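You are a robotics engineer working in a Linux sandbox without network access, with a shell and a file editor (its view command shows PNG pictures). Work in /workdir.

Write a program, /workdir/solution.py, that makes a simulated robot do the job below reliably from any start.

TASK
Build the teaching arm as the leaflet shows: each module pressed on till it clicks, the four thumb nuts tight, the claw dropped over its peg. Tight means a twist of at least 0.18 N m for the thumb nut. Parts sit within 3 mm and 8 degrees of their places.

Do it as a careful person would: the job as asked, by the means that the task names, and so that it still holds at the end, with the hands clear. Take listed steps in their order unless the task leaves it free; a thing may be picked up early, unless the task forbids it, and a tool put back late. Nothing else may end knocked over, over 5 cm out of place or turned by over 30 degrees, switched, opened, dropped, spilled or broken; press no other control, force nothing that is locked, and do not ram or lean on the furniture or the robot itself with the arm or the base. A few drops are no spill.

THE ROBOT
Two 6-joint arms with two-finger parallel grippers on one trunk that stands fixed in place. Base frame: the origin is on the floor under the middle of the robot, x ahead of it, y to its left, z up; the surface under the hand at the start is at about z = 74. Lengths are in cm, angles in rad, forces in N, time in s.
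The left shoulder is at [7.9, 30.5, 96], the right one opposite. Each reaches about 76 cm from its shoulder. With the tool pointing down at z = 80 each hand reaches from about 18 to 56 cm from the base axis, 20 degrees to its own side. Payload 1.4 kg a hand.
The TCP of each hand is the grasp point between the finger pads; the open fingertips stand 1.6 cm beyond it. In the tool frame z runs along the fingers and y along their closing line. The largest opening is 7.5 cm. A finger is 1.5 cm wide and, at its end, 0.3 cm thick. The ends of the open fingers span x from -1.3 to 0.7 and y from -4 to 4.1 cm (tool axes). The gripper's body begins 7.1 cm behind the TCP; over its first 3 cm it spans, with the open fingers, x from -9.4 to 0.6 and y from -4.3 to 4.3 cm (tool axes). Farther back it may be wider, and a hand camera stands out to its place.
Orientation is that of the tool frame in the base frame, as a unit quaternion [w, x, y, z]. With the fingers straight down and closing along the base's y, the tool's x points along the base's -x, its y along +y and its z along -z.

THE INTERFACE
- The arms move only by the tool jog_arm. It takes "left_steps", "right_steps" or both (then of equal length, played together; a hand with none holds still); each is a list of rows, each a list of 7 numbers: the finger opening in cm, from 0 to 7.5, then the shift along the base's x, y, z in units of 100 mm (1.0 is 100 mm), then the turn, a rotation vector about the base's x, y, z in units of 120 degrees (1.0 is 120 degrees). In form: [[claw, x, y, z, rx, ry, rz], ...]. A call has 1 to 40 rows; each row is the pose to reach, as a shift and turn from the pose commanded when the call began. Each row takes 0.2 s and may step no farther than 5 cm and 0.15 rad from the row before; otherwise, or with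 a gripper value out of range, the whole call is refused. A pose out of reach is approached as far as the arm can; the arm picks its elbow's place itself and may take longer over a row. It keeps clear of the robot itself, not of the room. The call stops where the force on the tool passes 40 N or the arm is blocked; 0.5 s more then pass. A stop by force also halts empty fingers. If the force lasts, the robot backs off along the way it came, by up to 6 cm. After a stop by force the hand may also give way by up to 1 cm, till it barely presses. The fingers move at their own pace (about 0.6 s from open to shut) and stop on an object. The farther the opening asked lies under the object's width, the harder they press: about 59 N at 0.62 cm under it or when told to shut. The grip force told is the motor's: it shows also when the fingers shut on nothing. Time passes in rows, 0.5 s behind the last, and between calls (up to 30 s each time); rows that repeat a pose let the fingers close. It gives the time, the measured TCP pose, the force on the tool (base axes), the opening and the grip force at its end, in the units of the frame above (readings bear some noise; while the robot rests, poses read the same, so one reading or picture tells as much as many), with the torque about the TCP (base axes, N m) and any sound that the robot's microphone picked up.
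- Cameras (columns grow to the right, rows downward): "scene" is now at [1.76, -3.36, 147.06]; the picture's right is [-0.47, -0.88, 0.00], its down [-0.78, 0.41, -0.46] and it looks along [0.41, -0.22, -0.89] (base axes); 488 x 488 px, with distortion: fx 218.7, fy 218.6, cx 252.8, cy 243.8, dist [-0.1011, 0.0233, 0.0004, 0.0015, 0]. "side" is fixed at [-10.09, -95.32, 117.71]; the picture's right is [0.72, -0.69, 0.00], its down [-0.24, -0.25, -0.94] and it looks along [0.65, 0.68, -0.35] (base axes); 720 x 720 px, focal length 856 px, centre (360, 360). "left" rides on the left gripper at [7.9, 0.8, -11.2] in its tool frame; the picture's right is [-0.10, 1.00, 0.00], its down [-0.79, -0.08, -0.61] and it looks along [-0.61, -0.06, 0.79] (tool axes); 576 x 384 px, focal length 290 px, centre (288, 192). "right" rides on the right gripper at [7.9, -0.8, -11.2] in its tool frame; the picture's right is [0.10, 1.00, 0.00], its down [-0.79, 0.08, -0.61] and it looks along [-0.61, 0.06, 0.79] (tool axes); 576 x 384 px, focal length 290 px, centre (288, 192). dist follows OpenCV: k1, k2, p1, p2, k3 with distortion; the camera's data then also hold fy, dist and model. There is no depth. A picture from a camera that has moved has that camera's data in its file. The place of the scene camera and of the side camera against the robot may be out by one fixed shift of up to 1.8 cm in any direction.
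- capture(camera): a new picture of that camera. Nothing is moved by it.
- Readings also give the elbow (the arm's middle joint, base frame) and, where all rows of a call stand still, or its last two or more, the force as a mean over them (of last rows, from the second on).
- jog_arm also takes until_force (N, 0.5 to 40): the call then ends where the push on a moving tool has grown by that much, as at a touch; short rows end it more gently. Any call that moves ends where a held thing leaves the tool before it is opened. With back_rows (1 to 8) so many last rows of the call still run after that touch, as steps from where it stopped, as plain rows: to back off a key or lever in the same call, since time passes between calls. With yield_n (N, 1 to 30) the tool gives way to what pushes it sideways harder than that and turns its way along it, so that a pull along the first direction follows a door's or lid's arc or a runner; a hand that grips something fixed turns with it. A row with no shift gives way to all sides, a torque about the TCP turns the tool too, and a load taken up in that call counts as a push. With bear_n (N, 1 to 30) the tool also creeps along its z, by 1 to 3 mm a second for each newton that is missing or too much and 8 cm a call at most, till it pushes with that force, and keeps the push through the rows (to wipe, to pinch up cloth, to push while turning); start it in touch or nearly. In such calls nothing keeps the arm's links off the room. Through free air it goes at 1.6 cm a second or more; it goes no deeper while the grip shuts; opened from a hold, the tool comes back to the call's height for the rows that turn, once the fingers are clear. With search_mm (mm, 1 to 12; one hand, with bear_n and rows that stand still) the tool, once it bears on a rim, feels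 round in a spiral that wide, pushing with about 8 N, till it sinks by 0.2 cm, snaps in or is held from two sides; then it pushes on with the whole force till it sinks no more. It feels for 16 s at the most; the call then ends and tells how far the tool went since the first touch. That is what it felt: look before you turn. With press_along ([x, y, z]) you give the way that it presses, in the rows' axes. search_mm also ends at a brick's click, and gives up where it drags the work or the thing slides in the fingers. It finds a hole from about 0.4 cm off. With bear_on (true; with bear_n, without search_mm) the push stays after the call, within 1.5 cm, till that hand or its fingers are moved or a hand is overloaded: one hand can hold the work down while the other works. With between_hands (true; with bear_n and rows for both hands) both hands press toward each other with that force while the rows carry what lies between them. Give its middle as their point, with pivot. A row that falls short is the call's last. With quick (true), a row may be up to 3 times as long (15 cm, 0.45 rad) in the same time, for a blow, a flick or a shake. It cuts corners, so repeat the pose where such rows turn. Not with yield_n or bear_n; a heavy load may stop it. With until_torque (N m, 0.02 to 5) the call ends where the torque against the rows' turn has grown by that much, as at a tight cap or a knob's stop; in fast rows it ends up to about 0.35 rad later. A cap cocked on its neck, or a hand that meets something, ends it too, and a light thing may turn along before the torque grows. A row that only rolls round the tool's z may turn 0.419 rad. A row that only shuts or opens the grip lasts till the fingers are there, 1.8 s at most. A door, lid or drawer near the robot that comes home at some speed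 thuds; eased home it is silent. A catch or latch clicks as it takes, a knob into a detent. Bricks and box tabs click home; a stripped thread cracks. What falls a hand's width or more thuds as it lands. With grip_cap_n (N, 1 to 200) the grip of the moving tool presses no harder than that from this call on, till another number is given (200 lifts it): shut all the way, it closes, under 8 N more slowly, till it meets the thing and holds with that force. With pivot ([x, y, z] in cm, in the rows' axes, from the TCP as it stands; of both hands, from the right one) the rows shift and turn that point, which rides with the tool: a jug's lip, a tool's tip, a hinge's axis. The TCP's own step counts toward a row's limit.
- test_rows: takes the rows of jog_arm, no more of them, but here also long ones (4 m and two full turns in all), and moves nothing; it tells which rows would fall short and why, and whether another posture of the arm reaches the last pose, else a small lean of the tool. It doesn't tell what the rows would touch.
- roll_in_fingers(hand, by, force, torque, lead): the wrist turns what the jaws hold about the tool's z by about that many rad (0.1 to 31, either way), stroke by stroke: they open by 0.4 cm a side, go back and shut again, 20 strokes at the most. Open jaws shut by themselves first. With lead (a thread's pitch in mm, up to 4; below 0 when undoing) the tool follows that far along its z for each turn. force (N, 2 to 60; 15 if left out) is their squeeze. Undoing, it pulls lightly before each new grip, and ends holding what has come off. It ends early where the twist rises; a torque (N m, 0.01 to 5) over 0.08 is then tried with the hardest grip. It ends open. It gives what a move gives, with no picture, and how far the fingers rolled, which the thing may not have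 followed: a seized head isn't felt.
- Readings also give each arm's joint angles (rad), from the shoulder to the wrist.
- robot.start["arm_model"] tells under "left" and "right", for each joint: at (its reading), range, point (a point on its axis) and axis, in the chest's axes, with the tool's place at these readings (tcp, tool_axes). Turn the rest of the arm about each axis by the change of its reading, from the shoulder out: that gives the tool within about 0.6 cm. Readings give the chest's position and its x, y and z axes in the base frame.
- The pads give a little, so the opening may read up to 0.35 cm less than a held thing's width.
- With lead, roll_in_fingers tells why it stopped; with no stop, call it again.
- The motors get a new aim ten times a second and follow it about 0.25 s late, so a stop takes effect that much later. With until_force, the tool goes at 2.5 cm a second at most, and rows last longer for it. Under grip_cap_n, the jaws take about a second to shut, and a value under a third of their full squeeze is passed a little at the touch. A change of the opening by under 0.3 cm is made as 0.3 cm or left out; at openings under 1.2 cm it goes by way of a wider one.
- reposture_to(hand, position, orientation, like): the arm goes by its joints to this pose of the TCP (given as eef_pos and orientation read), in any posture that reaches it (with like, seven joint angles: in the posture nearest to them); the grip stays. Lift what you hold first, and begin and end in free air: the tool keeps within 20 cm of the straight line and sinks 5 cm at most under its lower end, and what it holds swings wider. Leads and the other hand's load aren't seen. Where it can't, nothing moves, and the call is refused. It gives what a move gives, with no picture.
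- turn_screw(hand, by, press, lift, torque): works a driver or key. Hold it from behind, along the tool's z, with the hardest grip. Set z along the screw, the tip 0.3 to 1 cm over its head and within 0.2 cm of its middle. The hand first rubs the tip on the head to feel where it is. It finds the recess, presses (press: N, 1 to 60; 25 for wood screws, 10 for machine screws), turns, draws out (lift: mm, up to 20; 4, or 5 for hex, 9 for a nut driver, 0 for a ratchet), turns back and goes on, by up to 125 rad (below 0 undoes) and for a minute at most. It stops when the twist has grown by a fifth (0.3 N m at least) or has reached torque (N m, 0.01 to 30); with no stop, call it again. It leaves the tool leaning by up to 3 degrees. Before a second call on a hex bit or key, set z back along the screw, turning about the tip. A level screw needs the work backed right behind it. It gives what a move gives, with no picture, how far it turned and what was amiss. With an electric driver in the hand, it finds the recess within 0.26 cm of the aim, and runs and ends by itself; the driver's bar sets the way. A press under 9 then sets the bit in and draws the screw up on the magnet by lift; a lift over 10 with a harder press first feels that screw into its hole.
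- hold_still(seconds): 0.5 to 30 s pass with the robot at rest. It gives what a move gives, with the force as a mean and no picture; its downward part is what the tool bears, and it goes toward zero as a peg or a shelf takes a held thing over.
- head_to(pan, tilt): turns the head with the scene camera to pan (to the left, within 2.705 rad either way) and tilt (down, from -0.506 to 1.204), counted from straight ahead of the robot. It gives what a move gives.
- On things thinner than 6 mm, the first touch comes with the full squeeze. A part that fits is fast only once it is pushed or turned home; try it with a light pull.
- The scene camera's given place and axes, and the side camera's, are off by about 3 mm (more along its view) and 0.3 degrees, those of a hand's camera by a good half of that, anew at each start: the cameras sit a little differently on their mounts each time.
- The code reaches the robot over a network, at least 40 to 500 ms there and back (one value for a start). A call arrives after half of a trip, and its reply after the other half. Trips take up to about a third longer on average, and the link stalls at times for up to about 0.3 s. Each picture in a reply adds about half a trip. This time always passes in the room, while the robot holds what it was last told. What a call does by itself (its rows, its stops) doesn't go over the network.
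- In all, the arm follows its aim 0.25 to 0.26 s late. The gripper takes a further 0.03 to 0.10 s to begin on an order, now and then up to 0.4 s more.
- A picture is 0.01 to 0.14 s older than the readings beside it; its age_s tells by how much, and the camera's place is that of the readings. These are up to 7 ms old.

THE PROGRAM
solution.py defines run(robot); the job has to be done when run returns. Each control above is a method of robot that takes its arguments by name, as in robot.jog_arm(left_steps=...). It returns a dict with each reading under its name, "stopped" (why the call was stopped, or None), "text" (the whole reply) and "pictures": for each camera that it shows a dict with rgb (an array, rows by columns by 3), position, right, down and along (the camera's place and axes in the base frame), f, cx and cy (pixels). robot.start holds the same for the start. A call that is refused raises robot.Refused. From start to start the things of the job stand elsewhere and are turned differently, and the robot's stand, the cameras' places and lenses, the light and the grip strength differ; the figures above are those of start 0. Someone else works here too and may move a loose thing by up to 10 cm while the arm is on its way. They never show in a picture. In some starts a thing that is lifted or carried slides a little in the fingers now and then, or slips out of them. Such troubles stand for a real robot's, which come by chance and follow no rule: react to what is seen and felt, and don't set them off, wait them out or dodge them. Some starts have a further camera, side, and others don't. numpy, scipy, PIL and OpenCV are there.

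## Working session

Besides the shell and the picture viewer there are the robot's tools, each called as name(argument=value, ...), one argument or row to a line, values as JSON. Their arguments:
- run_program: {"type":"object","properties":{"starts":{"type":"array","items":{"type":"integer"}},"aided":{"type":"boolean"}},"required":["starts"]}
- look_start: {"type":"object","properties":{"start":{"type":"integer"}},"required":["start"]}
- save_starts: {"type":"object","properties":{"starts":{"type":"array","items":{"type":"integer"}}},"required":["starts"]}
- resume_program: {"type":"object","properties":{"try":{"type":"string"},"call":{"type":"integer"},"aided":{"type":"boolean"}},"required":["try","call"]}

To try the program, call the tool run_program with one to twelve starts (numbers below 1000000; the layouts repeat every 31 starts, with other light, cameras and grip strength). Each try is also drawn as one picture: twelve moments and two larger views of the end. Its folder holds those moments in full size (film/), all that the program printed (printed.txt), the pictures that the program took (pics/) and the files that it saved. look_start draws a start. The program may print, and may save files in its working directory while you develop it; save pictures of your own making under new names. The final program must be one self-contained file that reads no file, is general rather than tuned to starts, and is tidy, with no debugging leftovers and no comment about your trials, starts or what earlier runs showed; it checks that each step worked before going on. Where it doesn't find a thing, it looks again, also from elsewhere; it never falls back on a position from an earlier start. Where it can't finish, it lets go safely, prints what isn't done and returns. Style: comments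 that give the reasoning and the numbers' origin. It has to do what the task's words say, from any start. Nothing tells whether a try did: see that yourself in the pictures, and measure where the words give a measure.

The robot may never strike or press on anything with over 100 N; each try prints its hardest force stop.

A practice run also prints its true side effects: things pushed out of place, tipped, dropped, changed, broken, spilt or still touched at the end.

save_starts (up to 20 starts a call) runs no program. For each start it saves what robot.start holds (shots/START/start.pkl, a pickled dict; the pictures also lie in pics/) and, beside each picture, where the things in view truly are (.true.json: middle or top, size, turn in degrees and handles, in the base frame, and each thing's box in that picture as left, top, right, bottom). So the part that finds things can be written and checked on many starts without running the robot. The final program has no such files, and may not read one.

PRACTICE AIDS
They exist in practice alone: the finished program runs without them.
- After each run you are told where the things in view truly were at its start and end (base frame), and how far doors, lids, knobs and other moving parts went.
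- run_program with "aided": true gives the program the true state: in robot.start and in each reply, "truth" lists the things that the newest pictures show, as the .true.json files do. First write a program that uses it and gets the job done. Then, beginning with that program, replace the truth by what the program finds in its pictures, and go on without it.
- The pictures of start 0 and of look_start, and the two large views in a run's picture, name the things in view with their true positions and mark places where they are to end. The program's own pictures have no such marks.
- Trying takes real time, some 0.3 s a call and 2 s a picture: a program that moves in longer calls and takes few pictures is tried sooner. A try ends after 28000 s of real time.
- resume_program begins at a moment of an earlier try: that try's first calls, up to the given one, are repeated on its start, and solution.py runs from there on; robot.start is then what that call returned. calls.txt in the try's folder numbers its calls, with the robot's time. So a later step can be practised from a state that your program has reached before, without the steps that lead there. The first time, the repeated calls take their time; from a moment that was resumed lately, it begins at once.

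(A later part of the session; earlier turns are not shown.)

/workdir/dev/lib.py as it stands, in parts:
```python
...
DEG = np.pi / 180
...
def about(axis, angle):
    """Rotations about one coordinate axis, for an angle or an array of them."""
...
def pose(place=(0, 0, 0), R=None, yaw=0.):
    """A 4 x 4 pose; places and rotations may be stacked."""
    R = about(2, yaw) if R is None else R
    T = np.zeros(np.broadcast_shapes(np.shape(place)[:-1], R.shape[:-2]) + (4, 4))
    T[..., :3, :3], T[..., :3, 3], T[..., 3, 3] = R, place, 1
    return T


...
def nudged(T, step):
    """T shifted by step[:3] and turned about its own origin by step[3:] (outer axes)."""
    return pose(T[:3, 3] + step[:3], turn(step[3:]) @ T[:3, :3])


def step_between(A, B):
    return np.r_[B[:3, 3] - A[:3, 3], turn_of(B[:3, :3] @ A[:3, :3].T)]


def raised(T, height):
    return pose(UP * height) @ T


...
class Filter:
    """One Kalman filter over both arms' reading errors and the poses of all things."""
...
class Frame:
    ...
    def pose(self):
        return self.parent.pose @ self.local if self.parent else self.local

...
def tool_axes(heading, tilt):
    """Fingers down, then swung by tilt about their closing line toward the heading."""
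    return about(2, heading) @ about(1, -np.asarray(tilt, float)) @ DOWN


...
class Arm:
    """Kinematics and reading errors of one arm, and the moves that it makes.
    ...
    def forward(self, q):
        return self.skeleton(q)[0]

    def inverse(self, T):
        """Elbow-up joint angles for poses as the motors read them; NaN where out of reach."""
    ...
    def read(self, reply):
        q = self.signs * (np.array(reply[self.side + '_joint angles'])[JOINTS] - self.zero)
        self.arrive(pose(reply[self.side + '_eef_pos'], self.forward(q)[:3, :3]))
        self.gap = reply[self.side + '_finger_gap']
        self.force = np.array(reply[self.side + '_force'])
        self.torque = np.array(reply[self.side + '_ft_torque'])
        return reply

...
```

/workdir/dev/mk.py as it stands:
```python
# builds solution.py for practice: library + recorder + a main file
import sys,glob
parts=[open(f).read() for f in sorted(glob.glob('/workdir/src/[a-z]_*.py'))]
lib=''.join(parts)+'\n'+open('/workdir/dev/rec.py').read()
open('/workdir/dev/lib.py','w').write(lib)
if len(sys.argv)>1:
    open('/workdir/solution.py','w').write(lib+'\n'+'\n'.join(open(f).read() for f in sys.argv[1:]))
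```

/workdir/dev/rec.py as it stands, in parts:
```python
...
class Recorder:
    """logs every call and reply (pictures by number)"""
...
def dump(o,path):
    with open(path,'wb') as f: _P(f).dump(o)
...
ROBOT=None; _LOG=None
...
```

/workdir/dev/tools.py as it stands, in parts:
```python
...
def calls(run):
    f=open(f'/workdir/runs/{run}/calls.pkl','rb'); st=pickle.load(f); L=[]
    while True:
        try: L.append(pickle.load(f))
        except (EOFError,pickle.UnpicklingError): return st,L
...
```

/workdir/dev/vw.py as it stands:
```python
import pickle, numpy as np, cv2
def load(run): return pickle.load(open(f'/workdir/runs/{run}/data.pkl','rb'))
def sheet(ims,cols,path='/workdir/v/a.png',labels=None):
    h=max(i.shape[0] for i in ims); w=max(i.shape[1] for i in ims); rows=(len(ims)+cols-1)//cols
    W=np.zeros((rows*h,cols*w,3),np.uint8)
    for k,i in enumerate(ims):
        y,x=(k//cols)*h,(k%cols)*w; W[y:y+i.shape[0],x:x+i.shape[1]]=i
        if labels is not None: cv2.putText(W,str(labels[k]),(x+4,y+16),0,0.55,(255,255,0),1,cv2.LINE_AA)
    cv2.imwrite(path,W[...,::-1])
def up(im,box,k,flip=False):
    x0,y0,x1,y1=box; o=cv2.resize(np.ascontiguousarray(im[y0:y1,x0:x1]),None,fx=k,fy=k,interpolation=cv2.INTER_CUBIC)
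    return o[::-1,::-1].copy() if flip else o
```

```bash
cd /workdir/runs/010_start3; grep -v look log.txt | cut -c1-420 | tail -n +2 | head -90
```

```text
[26 33s] ===== board right 90.0 10.0 7.5 7.0
[28 49s] hover err (-0.05 0.20 -4.24|0.3 -0.6 0.7)
[30 51s] err (0.03 0.03 -1.94|-0.1 -0.2 -0.1)
[31 53s] err (0.19 -0.03 0.08|-0.1 -0.0 -0.2) [-1.   0.3  2.1]
[32 53s] err (0.16 -0.05 0.14|-0.1 0.0 -0.2)
[33 55s] gap 5.48 55.0 clock: 55.0
left_eef_pos: [29.84, 42.06, 99.0]
left_orientation: [0.039, -0.175, 0.984, 0.01]
left_force: [1.7, 1.5, 1.0]
left_mean force: [1.85, 1.11 [-4.8  1.1  3.6]
[33 55s] in hand (-0.00 0.05 0.00|-0.1 0.0 -0.1)
[34 55s] seen (0.00 0.01 -0.02|-0.1 0.1 0.0)
[36 57s] lifted (-0.01 0.00 -0.01|-0.1 0.0 0.0) gap 5.48 sd (0.01 0.01 0.04|0.4 0.3 0.2)
[38 61s] hover (-0.32 0.20 4.49|0.7 0.5 1.0) sd (0.02 0.03 0.03|0.3 0.3 0.3) F [-8.6 -3.  -2.1]
[39 64s]  moved (-0.05 -0.00 2.26|0.2 0.2 -0.1) sd (0.05 0.06 0.06|0.3 0.3 0.3) F [-2.6 -0.9  1.2]
[40 64s] at 1.8 (-0.08 -0.03 2.25|0.1 0.2 0.0) sd (0.02 0.03 0.03|0.3 0.3 0.2) F [-2.6 -0.9  1.2]
[41 65s]  moved (-0.04 0.10 1.25|0.4 -0.0 -0.1) sd (0.04 0.04 0.04|0.3 0.3 0.3) F [-0.5  0.5  1.3]
[42 65s] at 0.9 (-0.01 0.11 1.27|0.3 -0.1 -0.1) sd (0.02 0.03 0.03|0.2 0.2 0.2) F [-0.5  0.5  1.3]
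[43 67s]  moved (0.02 0.05 0.49|0.1 0.0 -0.1) sd (0.03 0.04 0.04|0.2 0.3 0.2) F [0.8 1.5 1.7]
[44 67s] at 0.2 (0.06 -0.00 0.47|0.1 -0.1 -0.1) sd (0.02 0.02 0.03|0.2 0.2 0.2) F [0.8 1.5 1.7]
[45 69s] down (-0.06 -0.02 0.10|-0.1 -0.1 0.0) sd (0.02 0.03 0.03|0.2 0.2 0.2) F [-1.6 -0.3  4.4]
[45 69s] clock: 69.1
left_eef_pos: [29.85, 42.05, 99.0]
left_orientation: [0.04, -0.175, 0.984, 0.01]
left_force: [1.1, 1.0, -0.1]
left_ft_torque: [-0.01, 0.09, 0.04]
left_finger_gap: 7.51
left_finger_force: 0
[46 69s] down seen (-0.00 -0.04 0.16|-0.0 -0.0 -0.1) sd (0.02 0.03 0.03|0.4 0.3 0.2) F [-1.6 -0.3  4.4]
[47 87s] clock: 86.9
left_eef_pos: [29.86, 42.05, 99.01]
left_orientation: [0.04, -0.175, 0.984, 0.01]
left_force: [0.2, 1.1, 0.2]
left_mean force: [0.64, 0.36, 0.17]
left_ft_torque: [-0.01, 0.04, 0.03]
left_finger_gap: 7.51
left_finger_force: 0.1
left_joint angles: [-0.454, 0.072, 0.0, 1.7, 1.286, 1.567, -0.101]
left_elbow: [9.5, 31.69, 122.3]
right_eef_pos: [53.11, -12.65, 78.09]
right_orientation: [0.097, 0.014, 0.995, -0.002]
right_force: [3.4, 0.5, 11.4]
right_mean force: [-1.69, -0.47, 9.63]
right_
[47 87s] pressed (-0.20 -0.08 0.08|-0.3 -0.0 0.3) sd (0.03 0.04 0.04|0.4 0.3 0.3) F [ 3.4  0.5 11.4]
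[48 87s] pressed seen (-0.05 -0.05 0.16|-0.1 -0.1 0.0) sd (0.02 0.04 0.04|0.5 0.4 0.4) F [ 3.4  0.5 11.4]
[49 90s] clock: 89.6
left_eef_pos: [29.86, 42.05, 99.02]
left_orientation: [0.04, -0.175, 0.984, 0.01]
left_force: [0.2, -0.2, -0.1]
left_mean force: [0.44, 0.31, 0.2]
left_ft_torque: [0.0, 0.05, 0.03]
left_fi
[51 91s] released (-0.02 -0.08 0.29|0.6 -0.6 -0.5) sd (0.03 0.05 0.06|0.6 0.6 0.5) F [ 0.3 -0.7 -2.7]
[51 91s] ===== battery right 90.0 10.0 7.5 7.0
[53 96s] hover err (-0.04 -0.53 -3.55|-0.4 -0.3 0.4)
[55 98s] err (-0.13 -0.04 -1.95|-0.3 0.5 -0.1)
[56 99s] err (0.00 -0.08 0.10|-0.2 0.3 -0.1) [-3.1 -0.9  2.3]
[57 99s] err (-0.04 -0.04 0.16|-0.2 0.3 -0.1)
[58 101s] gap 5.51 54.6 clock: 101.1
left_eef_pos: [29.85, 42.06, 99.01]
left_orientation: [0.041, -0.175, 0.984, 0.01]
left_force: [-0.5, -0.2, -0.4]
left_mean force: [0.25, [-4.2  0.3  3.5]
[58 101s] in hand (-0.00 0.02 -0.00|0.1 0.0 -0.1)
[59 101s] seen (-0.01 0.01 -0.01|-0.0 -0.2 0.1)
[61 103s] lifted (-0.00 0.00 -0.01|-0.0 0.0 0.0) gap 5.51 sd (0.02 0.02 0.04|0.6 0.4 0.3)
[63 107s] hover (-0.23 0.43 4.27|1.3 0.3 0.8) sd (0.03 0.03 0.04|0.5 0.3 0.3) F [-6.1 -3.1 -0.4]
[64 109s]  moved (-0.07 0.18 2.43|0.1 -0.1 0.2) sd (0.04 0.05 0.05|0.5 0.4 0.4) F [-0.3 -0.4  2. ]
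[65 109s] at 1.8 (-0.07 0.14 2.40|0.3 -0.1 0.3) sd (0.02 0.03 0.03|0.4 0.3 0.3) F [-0.3 -0.4  2. ]
[66 111s]  moved (0.22 -0.14 1.24|-0.2 -0.2 -0.3) sd (0.04 0.05 0.05|0.4 0.3 0.3) F [-3.4 -1.7  1.2]
[67 111s] at 0.9 (0.24 -0.19 1.22|-0.2 -0.4 -0.3) sd (0.02 0.03 0.03|0.4 0.3 0.3) F [-3.4 -1.7  1.2]
[68 113s]  moved (-0.08 0.14 0.78|0.1 -0.2 -0.0) sd (0.03 0.04 0.04|0.4 0.3 0.3) F [-6.3 -2.8  0.5]
[69 113s] at 0.2 (0.05 0.13 0.65|0.1 -0.3 -0.3) sd (0.02 0.03 0.03|0.4 0.3 0.3) F [-6.3 -2.8  0.5]
[70 115s] down (0.00 0.17 0.37|0.3 -0.1 -0.3) sd (0.03 0.03 0.04|0.4 0.3 0.3) F [ 1.4  1.4 15.2]
[70 115s] clock: 115.4
left_eef_pos: [29.86, 42.06, 99.01]
left_orientation: [0.041, -0.175, 0.984, 0.01]
left_force: [0.9, -0.8, 0.3]
left_ft_torque: [0.01, 0.05, 0.03]
left_finger_gap: 7.51
left_finger_force:
[71 115s] down seen (0.02 0.24 0.52|0.7 0.0 -0.3) sd (0.02 0.03 0.04|0.7 0.4 0.3) F [ 1.4  1.4 15.2]
[72 133s] clock: 133.0
left_eef_pos: [29.87, 42.07, 99.02]
left_orientation: [0.041, -0.175, 0.984, 0.01]
left_force: [0.5, 0.4, -0.3]
left_mean force: [0.18, 0.04, 0.08]
left_ft_torque: [-0.02, 0.04, 0.01]
left_finger_gap: 7.51
```

```bash
cd /workdir/dev; cat > showcalls.py <<'EOF'
from tools import *
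st,L=calls(sys.argv[1])
for c in L:
    if c[1]=='capture': continue
    t=c[3].get('text','')
    extra=[l for l in t.split('\n') if not l.startswith(('clock','left_','right_','chest','head pan'))]
    if extra: print(c[0],c[1],{k:v for k,v in c[2].items() if 'steps' not in k},' / '.join(extra)[:400], [k for k in c[3] if not k.startswith(('left_','right_','chest'))] if len(sys.argv)>2 else '')
EOF
python showcalls.py 010_start3 k; grep -E "=====|down|pressed|released|at 0.2" ../runs/010_start3/log.txt | cut -c1-150 | tail -n +8
```

```text
1 jog_arm {} right joints allow a turn about the tool's z of: [2.269, -2.094] ['stopped', 'text', 'clock', "right joints allow a turn about the tool's z of", 'head pan, tilt', 'truth', 'pictures']
2 jog_arm {} left joints allow a turn about the tool's z of: [2.094, -2.269] ['stopped', 'text', 'clock', "left joints allow a turn about the tool's z of", 'head pan, tilt', 'truth', 'pictures']
3 jog_arm {} right joints allow a turn about the tool's z of: [2.443, -1.745] ['stopped', 'text', 'clock', "right joints allow a turn about the tool's z of", 'head pan, tilt', 'truth', 'pictures']
5 jog_arm {} right joints allow a turn about the tool's z of: [2.443, -1.745] ['stopped', 'text', 'clock', "right joints allow a turn about the tool's z of", 'head pan, tilt', 'truth', 'pictures']
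7 jog_arm {} right joints allow a turn about the tool's z of: [2.094, -2.094] ['stopped', 'text', 'clock', "right joints allow a turn about the tool's z of", 'head pan, tilt', 'truth', 'pictures']
9 jog_arm {} right joints allow a turn about the tool's z of: [1.92, -2.269] ['stopped', 'text', 'clock', "right joints allow a turn about the tool's z of", 'head pan, tilt', 'truth', 'pictures']
11 jog_arm {} right joints allow a turn about the tool's z of: [1.571, -2.618] ['stopped', 'text', 'clock', "right joints allow a turn about the tool's z of", 'head pan, tilt', 'truth', 'pictures']
13 jog_arm {} right joints allow a turn about the tool's z of: [1.745, -2.443] ['stopped', 'text', 'clock', "right joints allow a turn about the tool's z of", 'head pan, tilt', 'truth', 'pictures']
15 jog_arm {} right joints allow a turn about the tool's z of: [2.269, -2.094] ['stopped', 'text', 'clock', "right joints allow a turn about the tool's z of", 'head pan, tilt', 'truth', 'pictures']
16 jog_arm {} left joints allow a turn about the tool's z of: [1.92, -2.269] ['stopped', 'text', 'clock', "left joints allow a turn about the tool's z of", 'head pan, tilt', 'truth', 'pictures']
18 jog_arm {} left joints allow a turn about the tool's z of: [1.92, -2.269] ['stopped', 'text', 'clock', "left joints allow a turn about the tool's z of", 'head pan, tilt', 'truth', 'pictures']
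20 jog_arm {} left joints allow a turn about the tool's z of: [2.269, -1.92] ['stopped', 'text', 'clock', "left joints allow a turn about the tool's z of", 'head pan, tilt', 'truth', 'pictures']
22 jog_arm {} left joints allow a turn about the tool's z of: [2.443, -1.745] ['stopped', 'text', 'clock', "left joints allow a turn about the tool's z of", 'head pan, tilt', 'truth', 'pictures']
24 jog_arm {} left joints allow a turn about the tool's z of: [2.618, -1.571] ['stopped', 'text', 'clock', "left joints allow a turn about the tool's z of", 'head pan, tilt', 'truth', 'pictures']
26 jog_arm {} left joints allow a turn about the tool's z of: [2.094, -2.269] ['stopped', 'text', 'clock', "left joints allow a turn about the tool's z of", 'head pan, tilt', 'truth', 'pictures']
27 jog_arm {} right joints allow a turn about the tool's z of: [2.793, -1.571] ['stopped', 'text', 'clock', "right joints allow a turn about the tool's z of", 'head pan, tilt', 'truth', 'pictures']
29 jog_arm {} right joints allow a turn about the tool's z of: [2.793, -1.571] ['stopped', 'text', 'clock', "right joints allow a turn about the tool's z of", 'head pan, tilt', 'truth', 'pictures']
31 jog_arm {} right joints allow a turn about the tool's z of: [2.793, -1.571] ['stopped', 'text', 'clock', "right joints allow a turn about the tool's z of", 'head pan, tilt', 'truth', 'pictures']
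33 jog_arm {} right joints allow a turn about the tool's z of: [2.793, -1.571] ['stopped', 'text', 'clock', "right joints allow a turn about the tool's z of", 'head pan, tilt', 'truth', 'pictures']
35 jog_arm {} right joints allow a turn about the tool's z of: [2.793, -1.571] ['stopped', 'text', 'clock', "right joints allow a turn about the tool's z of", 'head pan, tilt', 'truth', 'pictures']
37 jog_arm {} right joints allow a turn about the tool's z of: [1.745, -2.443] ['stopped', 'text', 'clock', "right joints allow a turn about the tool's z of", 'head pan, tilt', 'truth', 'pictures']
39 jog_arm {} right joints allow a turn about the tool's z of: [1.571, -2.443] ['stopped', 'text', 'clock', "right joints allow a turn about the tool's z of", 'head pan, tilt', 'truth', 'pictures']
41 jog_arm {} right joints allow a turn about the tool's z of: [1.571, -2.443] ['stopped', 'text', 'clock', "right joints allow a turn about the tool's z of", 'head pan, tilt', 'truth', 'pictures']
43 jog_arm {} right joints allow a turn about the tool's z of: [1.745, -2.443] ['stopped', 'text', 'clock', "right joints allow a turn about the tool's z of", 'head pan, tilt', 'truth', 'pictures']
45 jog_arm {} right joints allow a turn about the tool's z of: [1.745, -2.443] ['stopped', 'text', 'clock', "right joints allow a turn about the tool's z of", 'head pan, tilt', 'truth', 'pictures']
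47 jog_arm {'bear_n': 20, 'search_mm': 3, 'press_along': [0, 0, -1]} right joints allow a turn about the tool's z of: [1.571, -2.443] / the right tool went since the first touch: [0.02, 0.04, -0.02] ['stopped', 'text', 'clock', "right joints allow a turn about the tool's z of", 'the right tool went since the first touch', 'head pan, tilt', 'truth', 'pictures']
49 jog_arm {} right joints allow a turn about the tool's z of: [1.745, -2.443] ['stopped', 'text', 'clock', "right joints allow a turn about the tool's z of", 'head pan, tilt', 'truth', 'pictures']
50 jog_arm {} right joints allow a turn about the tool's z of: [1.571, -2.443] ['stopped', 'text', 'clock', "right joints allow a turn about the tool's z of", 'head pan, tilt', 'truth', 'pictures']
52 jog_arm {} right joints allow a turn about the tool's z of: [2.793, -1.396] ['stopped', 'text', 'clock', "right joints allow a turn about the tool's z of", 'head pan, tilt', 'truth', 'pictures']
54 jog_arm {} right joints allow a turn about the tool's z of: [2.793, -1.396] ['stopped', 'text', 'clock', "right joints allow a turn about the tool's z of", 'head pan, tilt', 'truth', 'pictures']
56 jog_arm {} right joints allow a turn about the tool's z of: [2.793, -1.396] ['stopped', 'text', 'clock', "right joints allow a turn about the tool's z of", 'head pan, tilt', 'truth', 'pictures']
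58 jog_arm {} right joints allow a turn about the tool's z of: [2.793, -1.396] ['stopped', 'text', 'clock', "right joints allow a turn about the tool's z of", 'head pan, tilt', 'truth', 'pictures']
60 jog_arm {} right joints allow a turn about the tool's z of: [2.793, -1.396] ['stopped', 'text', 'clock', "right joints allow a turn about the tool's z of", 'head pan, tilt', 'truth', 'pictures']
62 jog_arm {} right joints allow a turn about the tool's z of: [1.571, -2.618] ['stopped', 'text', 'clock', "right joints allow a turn about the tool's z of", 'head pan, tilt', 'truth', 'pictures']
64 jog_arm {} right joints allow a turn about the tool's z of: [1.571, -2.618] ['stopped', 'text', 'clock', "right joints allow a turn about the tool's z of", 'head pan, tilt', 'truth', 'pictures']
66 jog_arm {} right joints allow a turn about the tool's z of: [1.571, -2.618] ['stopped', 'text', 'clock', "right joints allow a turn about the tool's z of", 'head pan, tilt', 'truth', 'pictures']
68 jog_arm {} right joints allow a turn about the tool's z of: [1.571, -2.618] ['stopped', 'text', 'clock', "right joints allow a turn about the tool's z of", 'head pan, tilt', 'truth', 'pictures']
70 jog_arm {} right joints allow a turn about the tool's z of: [1.571, -2.443] ['stopped', 'text', 'clock', "right joints allow a turn about the tool's z of", 'head pan, tilt', 'truth', 'pictures']
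72 jog_arm {'bear_n': 20, 'search_mm': 3, 'press_along': [0, 0, -1]} right joints allow a turn about the tool's z of: [1.571, -2.618] / the right tool went since the first touch: [-0.01, 0.04, -0.02] ['stopped', 'text', 'clock', "right joints allow a turn about the tool's z of", 'the right tool went since the first touch', 'head pan, tilt', 'truth', 'pictures']
74 jog_arm {} right joints allow a turn about the tool's z of: [1.571, -2.443] ['stopped', 'text', 'clock', "right joints allow a turn about the tool's z of", 'head pan, tilt', 'truth', 'pictures']
75 jog_arm {} right joints allow a turn about the tool's z of: [1.571, -2.618] ['stopped', 'text', 'clock', "right joints allow a turn about the tool's z of", 'head pan, tilt', 'truth', 'pictures']
77 jog_arm {} right joints allow a turn about the tool's z of: [2.269, -2.094] ['stopped', 'text', 'clock', "right joints allow a turn about the tool's z of", 'head pan, tilt', 'truth', 'pictures']
78 jog_arm {} left joints allow a turn about the tool's z of: [2.094, -2.094] ['stopped', 'text', 'clock', "left joints allow a turn about the tool's z of", 'head pan, tilt', 'truth', 'pictures']
80 jog_arm {} left joints allow a turn about the tool's z of: [2.094, -1.92] ['stopped', 'text', 'clock', "left joints allow a turn about the tool's z of", 'head pan, tilt', 'truth', 'pictures']
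82 jog_arm {} left joints allow a turn about the tool's z of: [2.094, -1.92] ['stopped', 'text', 'clock', "left joints allow a turn about the tool's z of", 'head pan, tilt', 'truth', 'pictures']
84 jog_arm {} left joints allow a turn about the tool's z of: [2.094, -1.92] ['stopped', 'text', 'clock', "left joints allow a turn about the tool's z of", 'head pan, tilt', 'truth', 'pictures']
86 jog_arm {} left joints allow a turn about the tool's z of: [2.094, -1.92] ['stopped', 'text', 'clock', "left joints allow a turn about the tool's z of", 'head pan, tilt', 'truth', 'pictures']
88 jog_arm {} left joints allow a turn about the tool's z of: [2.618, -1.396] ['stopped', 'text', 'clock', "left joints allow a turn about the tool's z of", 'head pan, tilt', 'truth', 'pictures']
90 jog_arm {} left joints allow a turn about the tool's z of: [2.618, -1.396] ['stopped', 'text', 'clock', "left joints allow a turn about the tool's z of", 'head pan, tilt', 'truth', 'pictures']
92 jog_arm {} left joints allow a turn about the tool's z of: [2.618, -1.396] ['stopped', 'text', 'clock', "left joints allow a turn about the tool's z of", 'head pan, tilt', 'truth', 'pictures']
94 jog_arm {} left joints allow a turn about the tool's z of: [2.618, -1.396] ['stopped', 'text', 'clock', "left joints allow a turn about the tool's z of", 'head pan, tilt', 'truth', 'pictures']
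96 jog_arm {} left joints allow a turn about the tool's z of: [2.618, -1.396] ['stopped', 'text', 'clock', "left joints allow a turn about the tool's z of", 'head pan, tilt', 'truth', 'pictures']
98 jog_arm {'bear_n': 20, 'search_mm': 3, 'press_along': [0, 0, -1]} left joints allow a turn about the tool's z of: [2.618, -1.396] / the left tool went since the first touch: [0.0, 0.04, -0.01] ['stopped', 'text', 'clock', "left joints allow a turn about the tool's z of", 'the left tool went since the first touch', 'head pan, tilt', 'truth', 'pictures']
100 jog_arm {} left joints allow a turn about the tool's z of: [2.618, -1.396] ['stopped', 'text', 'clock', "left joints allow a turn about the tool's z of", 'head pan, tilt', 'truth', 'pictures']
101 jog_arm {} left joints allow a turn about the tool's z of: [2.618, -1.396] ['stopped', 'text', 'clock', "left joints allow a turn about the tool's z of", 'head pan, tilt', 'truth', 'pictures']
103 jog_arm {} left joints allow a turn about the tool's z of: [1.92, -2.269] ['stopped', 'text', 'clock', "left joints allow a turn about the tool's z of", 'head pan, tilt', 'truth', 'pictures']
104 jog_arm {} right joints allow a turn about the tool's z of: [2.269, -1.92] ['stopped', 'text', 'clock', "right joints allow a turn about the tool's z of", 'head pan, tilt', 'truth', 'pictures']
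106 jog_arm {} right joints allow a turn about the tool's z of: [2.269, -1.92] ['stopped', 'text', 'clock', "right joints allow a turn about the tool's z of", 'head pan, tilt', 'truth', 'pictures']
108 jog_arm {} right joints allow a turn about the tool's z of: [2.269, -1.92] ['stopped', 'text', 'clock', "right joints allow a turn about the tool's z of", 'head pan, tilt', 'truth', 'pictures']
110 jog_arm {} right joints allow a turn about the tool's z of: [2.269, -1.92] ['stopped', 'text', 'clock', "right joints allow a turn about the tool's z of", 'head pan, tilt', 'truth', 'pictures']
112 jog_arm {} right joints allow a turn about the tool's z of: [2.269, -1.92] ['stopped', 'text', 'clock', "right joints allow a turn about the tool's z of", 'head pan, tilt', 'truth', 'pictures']
114 jog_arm {} right joints allow a turn about the tool's z of: [1.745, -2.443] ['stopped', 'text', 'clock', "right joints allow a turn about the tool's z of", 'head pan, tilt', 'truth', 'pictures']
116 jog_arm {} right joints allow a turn about the tool's z of: [1.745, -2.443] ['stopped', 'text', 'clock', "right joints allow a turn about the tool's z of", 'head pan, tilt', 'truth', 'pictures']
118 jog_arm {} right joints allow a turn about the tool's z of: [1.745, -2.443] ['stopped', 'text', 'clock', "right joints allow a turn about the tool's z of", 'head pan, tilt', 'truth', 'pictures']
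120 jog_arm {} right joints allow a turn about the tool's z of: [1.745, -2.443] ['stopped', 'text', 'clock', "right joints allow a turn about the tool's z of", 'head pan, tilt', 'truth', 'pictures']
122 jog_arm {} right joints allow a turn about the tool's z of: [1.745, -2.443] ['stopped', 'text', 'clock', "right joints allow a turn about the tool's z of", 'head pan, tilt', 'truth', 'pictures']
124 jog_arm {'bear_n': 20, 'search_mm': 3, 'press_along': [0, 0, -1]} right joints allow a turn about the tool's z of: [1.745, -2.443] / the right tool went since the first touch: [0.0, -0.01, -0.04] ['stopped', 'text', 'clock', "right joints allow a turn about the tool's z of", 'the right tool went since the first touch', 'head pan, tilt', 'truth', 'pictures']
126 jog_arm {} right joints allow a turn about the tool's z of: [1.745, -2.443] ['stopped', 'text', 'clock', "right joints allow a turn about the tool's z of", 'head pan, tilt', 'truth', 'pictures']
127 jog_arm {} right joints allow a turn about the tool's z of: [1.745, -2.443] ['stopped', 'text', 'clock', "right joints allow a turn about the tool's z of", 'head pan, tilt', 'truth', 'pictures']
129 jog_arm {} right joints allow a turn about the tool's z of: [2.269, -2.094] ['stopped', 'text', 'clock', "right joints allow a turn about the tool's z of", 'head pan, tilt', 'truth', 'pictures']
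130 jog_arm {} left joints allow a turn about the tool's z of: [2.094, -2.094] ['stopped', 'text', 'clock', "left joints allow a turn about the tool's z of", 'head pan, tilt', 'truth', 'pictures']
132 jog_arm {} left joints allow a turn about the tool's z of: [2.094, -2.094] ['stopped', 'text', 'clock', "left joints allow a turn about the tool's z of", 'head pan, tilt', 'truth', 'pictures']
134 jog_arm {} left joints allow a turn about the tool's z of: [2.094, -2.094] ['stopped', 'text', 'clock', "left joints allow a turn about the tool's z of", 'head pan, tilt', 'truth', 'pictures']
136 jog_arm {} left joints allow a turn about the tool's z of: [2.094, -2.094] ['stopped', 'text', 'clock', "left joints allow a turn about the tool's z of", 'head pan, tilt', 'truth', 'pictures']
138 jog_arm {} left joints allow a turn about the tool's z of: [2.094, -2.094] ['stopped', 'text', 'clock', "left joints allow a turn about the tool's z of", 'head pan, tilt', 'truth', 'pictures']
140 jog_arm {} left joints allow a turn about the tool's z of: [1.92, -2.094] ['stopped', 'text', 'clock', "left joints allow a turn about the tool's z of", 'head pan, tilt', 'truth', 'pictures']
142 jog_arm {} left joints allow a turn about the tool's z of: [1.92, -2.094] ['stopped', 'text', 'clock', "left joints allow a turn about the tool's z of", 'head pan, tilt', 'truth', 'pictures']
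144 jog_arm {} left joints allow a turn about the tool's z of: [1.92, -2.094] ['stopped', 'text', 'clock', "left joints allow a turn about the tool's z of", 'head pan, tilt', 'truth', 'pictures']
146 jog_arm {} left joints allow a turn about the tool's z of: [1.92, -2.094] ['stopped', 'text', 'clock', "left joints allow a turn about the tool's z of", 'head pan, tilt', 'truth', 'pictures']
148 jog_arm {} left joints allow a turn about the tool's z of: [1.92, -2.094] ['stopped', 'text', 'clock', "left joints allow a turn about the tool's z of", 'head pan, tilt', 'truth', 'pictures']
150 jog_arm {'bear_n': 20, 'search_mm': 3, 'press_along': [0, 0, -1]} left joints allow a turn about the tool's z of: [1.92, -2.094] / the left tool went since the first touch: [-0.03, 0.0, 0.0] ['stopped', 'text', 'clock', "left joints allow a turn about the tool's z of", 'the left tool went since the first touch', 'head pan, tilt', 'truth', 'pictures']
152 jog_arm {} left joints allow a turn about the tool's z of: [1.92, -2.094] ['stopped', 'text', 'clock', "left joints allow a turn about the tool's z of", 'head pan, tilt', 'truth', 'pictures']
153 jog_arm {} left joints allow a turn about the tool's z of: [1.92, -2.094] ['stopped', 'text', 'clock', "left joints allow a turn about the tool's z of", 'head pan, tilt', 'truth', 'pictures']
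[51 91s] ===== battery right 90.0 10.0 7.5 7.0
[69 113s] at 0.2 (0.05 0.13 0.65|0.1 -0.3 -0.3) sd (0.02 0.03 0.03|0.4 0.3 0.3) F [-6.3 -2.8  0.5]
[70 115s] down (0.00 0.17 0.37|0.3 -0.1 -0.3) sd (0.03 0.03 0.04|0.4 0.3 0.3) F [ 1.4  1.4 15.2]
[71 115s] down seen (0.02 0.24 0.52|0.7 0.0 -0.3) sd (0.02 0.03 0.04|0.7 0.4 0.3) F [ 1.4  1.4 15.2]
[72 133s] pressed (-0.20 0.23 0.57|1.3 -0.0 -0.3) sd (0.03 0.04 0.05|0.7 0.4 0.4) F [-5.1 -4.6  9.6]
[73 133s] pressed seen (-0.01 0.25 0.53|1.4 -0.2 -0.4) sd (0.02 0.04 0.04|0.8 0.5 0.5) F [-5.1 -4.6  9.6]
[76 137s] released (0.04 0.22 0.43|6.6 -0.4 -0.1) sd (0.03 0.05 0.07|1.1 1.1 0.9) F [ 0.  -0.5 -2.1]
[76 137s] ===== servo left 90.0 25.0 6.4 5.4
[95 166s] at 0.2 (-0.04 -0.03 0.53|0.0 0.1 0.3) sd (0.02 0.03 0.02|0.3 0.2 0.3) F [-3.4  3.2  1.5]
[96 168s] down (-0.01 -0.00 0.08|-0.0 0.1 0.1) sd (0.03 0.04 0.03|0.3 0.2 0.4) F [ 1.  -0.6  9.5]
[97 168s] down seen (-0.01 0.06 0.13|0.1 0.0 -0.0) sd (0.02 0.04 0.03|0.6 0.2 0.4) F [ 1.  -0.6  9.5]
[98 186s] pressed (-0.31 0.23 0.10|-0.1 -1.1 -0.7) sd (0.05 0.06 0.05|0.6 0.3 0.4) F [-1.2 -4.  12. ]
[99 186s] pressed seen (0.01 0.06 0.12|0.0 -1.1 -1.2) sd (0.02 0.05 0.04|0.8 0.3 0.6) F [-1.2 -4.  12. ]
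[102 190s] released (0.02 -0.01 0.21|0.2 -0.2 -1.3) sd (0.03 0.06 0.05|0.8 0.5 0.9) F [-0.1 -0.7 -2.7]
[102 190s] ===== radio right 90.0 10.0 3.8 2.8
[121 216s] at 0.2 (0.03 -0.01 0.82|0.2 0.1 -0.2) sd (0.02 0.04 0.04|0.6 0.4 0.4) F [ 8.7  2.9 -0.9]
[122 218s] down (-0.02 0.09 0.49|-0.1 -0.0 0.0) sd (0.03 0.05 0.05|0.6 0.4 0.4) F [-7.3 -2.3  8.4]
[123 218s] down seen (-0.02 0.14 0.73|0.2 0.1 -0.2) sd (0.02 0.05 0.05|1.0 0.4 0.4) F [-7.3 -2.3  8.4]
[124 236s] pressed (0.23 0.25 0.70|0.6 0.3 0.3) sd (0.04 0.06 0.06|1.0 0.4 0.4) F [ 4.5  2.2 11.6]
[125 236s] pressed seen (-0.02 0.16 0.69|0.6 0.3 0.6) sd (0.02 0.05 0.05|1.4 0.6 0.6) F [ 4.5  2.2 11.6]
[128 240s] released (0.03 0.19 0.73|-0.4 0.8 -1.1) sd (0.04 0.09 0.11|2.1 1.3 1.1) F [ 3.4 -0.2 -2.1]
[128 240s] ===== spacer 1 left 75.0 25.0 3.8 2.8
[147 266s] at 0.2 (-0.05 -0.04 5.09|0.1 -0.0 -0.1) sd (0.03 0.04 0.03|0.5 0.4 0.1) F [ 4.1 -2.8  0.9]
[148 271s] down (0.15 -0.04 -0.07|0.1 -0.2 0.1) sd (0.06 0.07 0.07|0.6 0.4 0.2) F [-4.3  2.8  2.9]
[149 271s] down seen (0.03 0.10 -0.02|0.3 -0.2 -0.0) sd (0.03 0.04 0.04|0.9 0.6 0.2) F [-4.3  2.8  2.9]
[150 290s] pressed (-0.20 0.23 -0.06|1.2 -2.0 -0.1) sd (0.06 0.07 0.06|0.9 0.6 0.3) F [-5.2 -1.6  6.4]
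[151 290s] pressed seen (0.15 0.15 -0.01|1.3 -2.0 -0.5) sd (0.04 0.06 0.05|1.4 0.9 0.6) F [-5.2 -1.6  6.4]
[154 295s] released (0.25 0.29 0.04|3.1 -2.4 -0.9) sd (0.06 0.08 0.09|1.4 1.1 2.1) F [ 0.   0.1 -2.6]
```

```bash
cd /workdir/dev; cat > showcalls.py <<'EOF'
from tools import *
st,L=calls(sys.argv[1])
for c in L:
    if c[1]=='capture': continue
    t=c[3].get('text','')
    extra=[l for l in t.split('\n') if not l.startswith(('clock','left_','right_','chest','head pan','left joints','right joints'))]
    if extra: print(c[0],c[1],{k:v for k,v in c[2].items() if 'steps' not in k},' / '.join(extra)[:300])
EOF
cat > lagan.py <<'EOF'
from tools import *
st,L=calls(sys.argv[1]); a0,a1=int(sys.argv[2]),int(sys.argv[3])
class R: start=st
K=Filter(); A={s:Arm(R,s,K) for s in('left','right')}
cmd={s:A[s].forward(A[s].q) for s in A}
for c in L:
    if c[1]!='jog_arm': continue
    for s,a in A.items():
        if s+'_steps' in c[2]:
            rows=np.array(c[2][s+'_steps']); q0=a.q; c0=a.inverse(cmd[s]); a.read(c[3])
            cmd[s]=nudged(cmd[s],rows[-1,1:]*ROW_UNITS)
            if 'bear_n' in c[2] or c[3]['stopped']: cmd[s]=a.forward(a.q)
            c1=a.inverse(cmd[s])
            if a0<=c[0]<=a1: print(c[0],s[0],len(rows),'dcmd',(c1-c0)/DEG,'dq',(a.q-q0)/DEG,'lag',(c1-a.q)/DEG)
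EOF
python lagan.py 010_start3 27 72
```

```text
27 r 21 dcmd [ 16.6   13.57  26.66 -45.29  -4.34 -24.72] dq [ 16.63  13.96  26.48 -44.51  -4.18 -24.56] lag [ 0.06 -0.43  0.36 -0.46 -0.46 -0.55]
29 r 3 dcmd [ 0.18  3.54  2.53 -6.04 -0.47 -0.51] dq [ 0.05  3.22  2.41 -5.62 -0.58 -0.7 ] lag [ 0.2  -0.1   0.48 -0.88 -0.35 -0.36]
31 r 3 dcmd [ 0.12  3.47  1.31 -4.7   0.78  0.8 ] dq [ 0.1   2.99  1.91 -5.26  0.07  0.05] lag [ 0.21  0.37 -0.12 -0.33  0.37  0.39]
33 r 2 dcmd [0. 0. 0. 0. 0. 0.] dq [-0.07  0.3  -0.29  0.1   0.11 -0.01] lag [ 0.28  0.07  0.17 -0.43  0.26  0.4 ]
35 r 5 dcmd [ 0.   -7.74 -3.16 11.06 -0.    0.  ] dq [ 0.13 -7.29 -2.69  9.91  0.01  0.07] lag [ 0.15 -0.38 -0.3   0.72  0.24  0.33]
37 r 11 dcmd [ 28.67  42.15 -74.01  30.64   8.86  51.23] dq [ 28.85  41.73 -74.69  31.25   8.81  51.03] lag [-0.03  0.04  0.38  0.11  0.29  0.54]
39 r 6 dcmd [-0.18  1.36  2.77 -3.89  0.42  0.78] dq [-0.16  0.92  3.39 -3.61  0.3   0.87] lag [-0.05  0.48 -0.24 -0.17  0.42  0.44]
41 r 3 dcmd [-0.04  0.73  0.87 -1.65  0.12 -0.37] dq [ 0.    0.78  0.91 -1.81  0.27  0.  ] lag [-0.1   0.44 -0.29 -0.01  0.27  0.07]
43 r 3 dcmd [-0.03  0.42  0.7  -1.19 -0.81 -0.35] dq [-0.04  0.58  0.69 -1.03 -0.16 -0.04] lag [-0.09  0.28 -0.28 -0.16 -0.38 -0.24]
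45 r 3 dcmd [ 0.07  0.49  0.55 -1.32 -0.15 -0.09] dq [ 0.09  0.42  0.05 -0.35 -0.12 -0.03] lag [-0.1   0.35  0.23 -1.13 -0.41 -0.3 ]
47 r 5 dcmd [ 0.28  0.11 -0.93  1.58  0.17  0.07] dq [ 0.17  0.47 -0.7   0.46 -0.24 -0.23] lag [0. 0. 0. 0. 0. 0.]
49 r 2 dcmd [0. 0. 0. 0. 0. 0.] dq [-0.05 -0.45  0.39 -0.11  0.13  0.06] lag [ 0.05  0.45 -0.39  0.11 -0.13 -0.06]
50 r 4 dcmd [-0.   -2.59 -3.3   5.57 -0.    0.  ] dq [ 0.1  -1.27 -2.53  2.82 -0.   -0.01] lag [-0.05 -0.87 -1.16  2.85 -0.12 -0.05]
52 r 15 dcmd [-11.08 -34.77  61.39 -25.81  -9.25 -53.35] dq [-10.9  -33.85  60.03 -24.42  -9.68 -52.27] lag [-0.24 -1.79  0.19  1.46  0.3  -1.14]
54 r 3 dcmd [-0.6   2.35  1.8  -4.52  0.32 -1.02] dq [-0.66  1.77  1.94 -4.29  0.01 -1.18] lag [-0.17 -1.22  0.06  1.22  0.62 -0.98]
56 r 3 dcmd [ 0.18  2.95  1.23 -4.06  0.27  0.7 ] dq [ 0.11  2.93  1.32 -4.08  0.11 -0.01] lag [-0.1  -1.2  -0.04  1.24  0.77 -0.27]
58 r 2 dcmd [0. 0. 0. 0. 0. 0.] dq [-0.    0.06 -0.05 -0.02 -0.   -0.  ] lag [-0.1  -1.26  0.01  1.25  0.77 -0.26]
60 r 5 dcmd [-0.   -6.63 -3.31  9.51 -0.    0.  ] dq [ 0.02 -6.3  -3.08  8.63  0.    0.02] lag [-0.11 -1.59 -0.23  2.14  0.77 -0.28]
62 r 11 dcmd [ 14.38  18.71 -32.58  13.89   9.9   56.34] dq [ 14.48  17.57 -31.96  13.42  10.23  55.96] lag [-0.21 -0.44 -0.85  2.61  0.44  0.1 ]
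64 r 6 dcmd [-0.19  1.88  1.77 -2.98 -0.46  0.61] dq [-0.13  2.14  0.67 -1.48 -0.04  0.5 ] lag [-0.27 -0.7   0.25  1.1   0.01  0.21]
66 r 4 dcmd [-0.13  0.88  1.1  -1.62 -0.25  0.17] dq [-0.27  0.62  1.93 -2.15 -0.13  0.31] lag [-0.13 -0.45 -0.58  1.63 -0.11  0.08]
68 r 3 dcmd [ 0.18  0.74 -0.15 -1.24 -0.28 -0.73] dq [ 0.23  1.01 -0.66 -0.63  0.01 -0.06] lag [-0.18 -0.71 -0.07  1.02 -0.4  -0.6 ]
70 r 4 dcmd [ 0.02  0.8   0.97 -1.42 -0.35 -0.22] dq [ 0.    0.18  0.68 -1.15 -0.11  0.  ] lag [-0.17 -0.1   0.23  0.75 -0.64 -0.82]
72 r 5 dcmd [ 0.57 -0.37  0.57 -1.65  1.04  1.06] dq [ 0.41 -0.47  0.8  -0.9   0.4   0.23] lag [ 0. -0.  0. -0.  0.  0.]
```

```bash
cd /workdir/dev; cat > m_e2.py <<'EOF'
def run(robot):
    global ROBOT; robot=ROBOT=Recorder(robot); K=Filter(); A={s:Arm(robot,s,K) for s in('left','right')}
    cmd={s:A[s].forward(A[s].q) for s in A}
    def both(paths):
        kw={}
        for s in A:
            P=A[s].forward(np.array(paths[s])); kw[s+'_steps']=[[3.,*(step_between(cmd[s],T)/ROW_UNITS).tolist()] for T in P]; cmd[s]=P[-1]
        r=robot.jog_arm(**kw)
        for s in A: A[s].read(r); A[s].aim=np.array(paths[s][-1])
    rng=np.random.default_rng(0); out=[]
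    for cfg in (((42,12),(57,35)),((50,22),(35,5))):
        T0={}
        for s,(rad,tilt),g in zip(A,cfg,(1,-1)):
            h=g*35*DEG; T0[s]=pose((6+rad*np.cos(h),30*g+rad*np.sin(h),84),tool_axes(h+.3,tilt*DEG))
        q0={s:A[s].inverse(T0[s]) for s in A}; n=20
        both({s:np.linspace(A[s].aim,A[s].inverse(raised(T0[s],4)),n+1)[1:] for s in A})
        def line(s,h,dq): return A[s].inverse(raised(T0[s],h))+dq
        back=np.array([.4,0,0,0,1.,1.])*DEG
        for style in ('fast','mid','slow','dither'):
            for k in range(9):
                dq={s:rng.normal(size=6)*np.array([.1,.1,.1,.2,.2,.2])*DEG for s in A}
                if style=='dither':
                    am=np.array([.25,.7,.7,1.,.8,.8])*DEG
                    P={s:[line(s,1.5,dq[s]),line(s,.7,dq[s])]+[line(s,0,dq[s])+am*f for f in (1,-.87,.75,-.62,.5,-.38,.25,-.12,0)] for s in A}
                else:
                    hs={'fast':[2,2,1,0],'mid':[2,2,1.5,1,.5,0],'slow':[1.6,1.6,1.3,1,.8,.6,.4,.2,0]}[style]
                    P={s:[line(s,h,dq[s]+back*max(0,h-.0)/hs[0]) for h in hs] for s in A}
                both(P); rec={s:[(A[s].aim.copy(),A[s].q.copy())] for s in A}
                for h in (-.3,-.6):
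                    both({s:[line(s,h+.15,dq[s]),line(s,h,dq[s])] for s in A})
                    for s in A: rec[s].append((A[s].aim.copy(),A[s].q.copy()))
                out.append((cfg,style,rec))
    pickle.dump(out,open('data.pkl','wb'))
EOF
python mk.py m_e2.py
cat > an2.py <<'EOF'
from tools import *
st,L=calls(sys.argv[1]); out=pickle.load(open(f'/workdir/runs/{sys.argv[1]}/data.pkl','rb'))
class R: start=st
K=Filter(); A={s:Arm(R,s,K) for s in('left','right')}
for cfg in dict.fromkeys(o[0] for o in out):
  for i,s in enumerate(A):
    print(cfg[i])
    for style in dict.fromkeys(o[1] for o in out):
        D=np.array([o[2][s] for o in out if o[:2]==(cfg,style)]); lag=(D[:,:,0]-D[:,:,1])/DEG
        e=(A[s].forward(D[:,:,1])-A[s].forward(D[:,:,0]))[...,:3,3]@about(2,D[0,0,1,0])*10
        print(f' {style:7s}','lag',lag[:,0].mean(0),'sd',lag[:,0].std(0),'mm sd',e[:,0].std(0),*[f'cont {(e[:,k]-e[:,0]).mean(0)[:2]}+-{(e[:,k]-e[:,0]).std(0)[:2]}' for k in range(1,e.shape[1])])
EOF
```

```text
(no output)
```

run_program(
  starts=[3],
)

```text
start 3: the program ran to its end; ended at 331 s after 218 calls; force stops 0; side effects: none; picture: runs/011_start3/film.png
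truly, at the start (base frame, cm): arm base middle [51.2, -6.2, 77.2], turned -93.0 degrees; battery pack middle [40.8, -25.5, 74.9], turned -50.0 degrees; spacer middle [50.9, 37.5, 76.7], turned -84.0 degrees; spacer middle [51.4, 32.6, 76.7], turned -84.0 degrees; spacer middle [51.9, 27.6, 76.7], turned -84.0 degrees; spacer middle [52.4, 22.6, 76.7], turned -84.0 degrees; deck plate middle [61.2, 15.5, 75.7], turned -91.0 degrees; claw middle [70.0, -38.2, 75.1], turned -61.0 degrees; control board middle [36.3, -35.5, 75.2], turned -69.0 degrees; radio module middle [42.8, -38.2, 75.0], turned -94.0 degrees; base servo middle [48.3, 10.0, 76.6], turned -111.0 degrees; thumb nut middle [45.3, 37.0, 75.4], turned -84.0 degrees; thumb nut middle [45.8, 32.0, 75.4], turned -84.0 degrees; thumb nut middle [46.3, 27.0, 75.4], turned -84.0 degrees; thumb nut middle [46.8, 22.1, 75.4], turned -84.0 degrees; turret disc middle [54.2, -26.0, 75.1], turned -77.0 degrees
truly, at the end (base frame, cm): arm base middle [51.2, -6.2, 77.2], turned -93.0 degrees; battery pack middle [40.8, -25.5, 74.9], turned -50.0 degrees; spacer middle [50.9, 37.5, 76.7], turned -84.0 degrees; spacer middle [51.4, 32.6, 76.7], turned -84.0 degrees; spacer middle [51.9, 27.6, 76.7], turned -84.0 degrees; spacer middle [52.4, 22.6, 76.7], turned -84.0 degrees; deck plate middle [61.2, 15.5, 75.7], turned -91.0 degrees; claw middle [70.0, -38.2, 75.1], turned -61.0 degrees; control board middle [36.3, -35.5, 75.2], turned -69.0 degrees; radio module middle [42.8, -38.2, 75.0], turned -94.0 degrees; base servo middle [48.3, 10.0, 76.6], turned -111.0 degrees; thumb nut middle [45.3, 37.0, 75.4], turned -84.0 degrees; thumb nut middle [45.8, 32.0, 75.4], turned -84.0 degrees; thumb nut middle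 [46.3, 27.0, 75.4], turned -84.0 degrees; thumb nut middle [46.8, 22.1, 75.4], turned -84.0 degrees; turret disc middle [54.2, -26.0, 75.1], turned -77.0 degrees
```

```bash
cd /workdir/dev; python an2.py 011_start3
```

```text
(42, 12)
 fast    lag [-0.06  0.24  0.2  -0.93 -0.42 -0.41] sd [0.1  0.16 0.19 0.16 0.12 0.15] mm sd [0.49 0.52 0.42] cont [1.18 0.03]+-[0.42 0.61] cont [ 1.42 -0.  ]+-[0.39 0.49]
 mid     lag [-0.08  0.19  0.25 -0.75 -0.46 -0.38] sd [0.07 0.11 0.21 0.23 0.07 0.09] mm sd [0.43 0.58 0.5 ] cont [0.52 0.01]+-[0.46 0.27] cont [0.39 0.16]+-[0.59 0.53]
 slow    lag [-0.05  0.21  0.22 -0.66 -0.39 -0.42] sd [0.05 0.13 0.27 0.25 0.1  0.12] mm sd [0.34 0.37 0.49] cont [ 0.19 -0.18]+-[0.48 0.22] cont [ 0.24 -0.2 ]+-[0.39 0.26]
 dither  lag [-0.01 -0.06  0.1  -0.21 -0.07 -0.05] sd [0.05 0.14 0.29 0.14 0.12 0.16] mm sd [1.42 0.31 1.2 ] cont [-0.47 -0.14]+-[0.98 0.32] cont [-0.77 -0.12]+-[1.46 0.21]
(57, 35)
 fast    lag [-0.09  0.3   0.27 -1.06 -0.48 -0.53] sd [0.1  0.19 0.41 0.34 0.15 0.14] mm sd [0.6  0.76 0.75] cont [ 0.75 -0.19]+-[0.77 0.38] cont [ 0.99 -0.22]+-[0.49 0.57]
 mid     lag [-0.05  0.32  0.17 -0.77 -0.37 -0.51] sd [0.06 0.15 0.32 0.24 0.14 0.15] mm sd [0.48 0.6  0.66] cont [ 0.3  -0.01]+-[0.44 0.37] cont [0.39 0.11]+-[0.55 0.38]
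 slow    lag [-0.1   0.22  0.23 -0.79 -0.5  -0.43] sd [0.05 0.1  0.2  0.19 0.09 0.11] mm sd [0.41 0.37 0.87] cont [ 0.33 -0.16]+-[0.58 0.17] cont [ 0.45 -0.04]+-[0.74 0.34]
 dither  lag [-0.05 -0.05 -0.23 -0.08 -0.12 -0.18] sd [0.06 0.13 0.27 0.16 0.11 0.1 ] mm sd [1.17 0.44 1.56] cont [-0.33 -0.22]+-[0.77 0.53] cont [ 0.1  -0.12]+-[1.24 0.68]
(50, 22)
 fast    lag [-0.12  0.22  0.21 -0.95 -0.51 -0.5 ] sd [0.06 0.17 0.29 0.23 0.09 0.18] mm sd [0.58 0.3  1.39] cont [ 1.52 -0.29]+-[0.76 0.4 ] cont [ 1.42 -0.54]+-[1.03 0.63]
 mid     lag [-0.01  0.18  0.37 -0.98 -0.45 -0.48] sd [0.08 0.09 0.18 0.21 0.16 0.12] mm sd [0.34 0.62 0.56] cont [0.52 0.05]+-[0.37 0.58] cont [ 0.23 -0.06]+-[0.38 0.57]
 slow    lag [-0.02  0.26  0.09 -0.57 -0.46 -0.45] sd [0.06 0.13 0.21 0.17 0.13 0.09] mm sd [0.46 0.68 0.64] cont [-0.14  0.23]+-[0.37 0.52] cont [-0.22 -0.01]+-[0.51 0.55]
 dither  lag [ 0.05 -0.06 -0.06 -0.16 -0.11 -0.02] sd [0.08 0.09 0.28 0.12 0.15 0.16] mm sd [1.22 0.55 0.98] cont [-0.4   0.11]+-[0.82 0.33] cont [-0.37  0.12]+-[1.04 0.26]
(35, 5)
 fast    lag [-0.18  0.16  0.13 -0.73 -0.54 -0.51] sd [0.1  0.11 0.13 0.12 0.12 0.14] mm sd [0.47 0.63 0.4 ] cont [ 1.43 -0.11]+-[0.69 0.42] cont [ 1.65 -0.21]+-[0.41 0.49]
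 mid     lag [-0.18  0.11  0.22 -0.58 -0.5  -0.43] sd [0.05 0.12 0.15 0.15 0.08 0.16] mm sd [0.57 0.32 0.4 ] cont [ 0.88 -0.04]+-[0.45 0.35] cont [ 0.58 -0.16]+-[0.73 0.26]
 slow    lag [-0.14  0.14  0.14 -0.49 -0.42 -0.47] sd [0.07 0.1  0.18 0.2  0.08 0.12] mm sd [0.7  0.39 0.53] cont [0.8 0.1]+-[0.61 0.5 ] cont [0.82 0.01]+-[0.84 0.38]
 dither  lag [-0.02 -0.07  0.13 -0.1  -0.06 -0.23] sd [0.1  0.08 0.2  0.15 0.14 0.13] mm sd [1.06 0.43 0.46] cont [-0.5  -0.16]+-[1.28 0.28] cont [-0.24 -0.16]+-[0.97 0.49]
```

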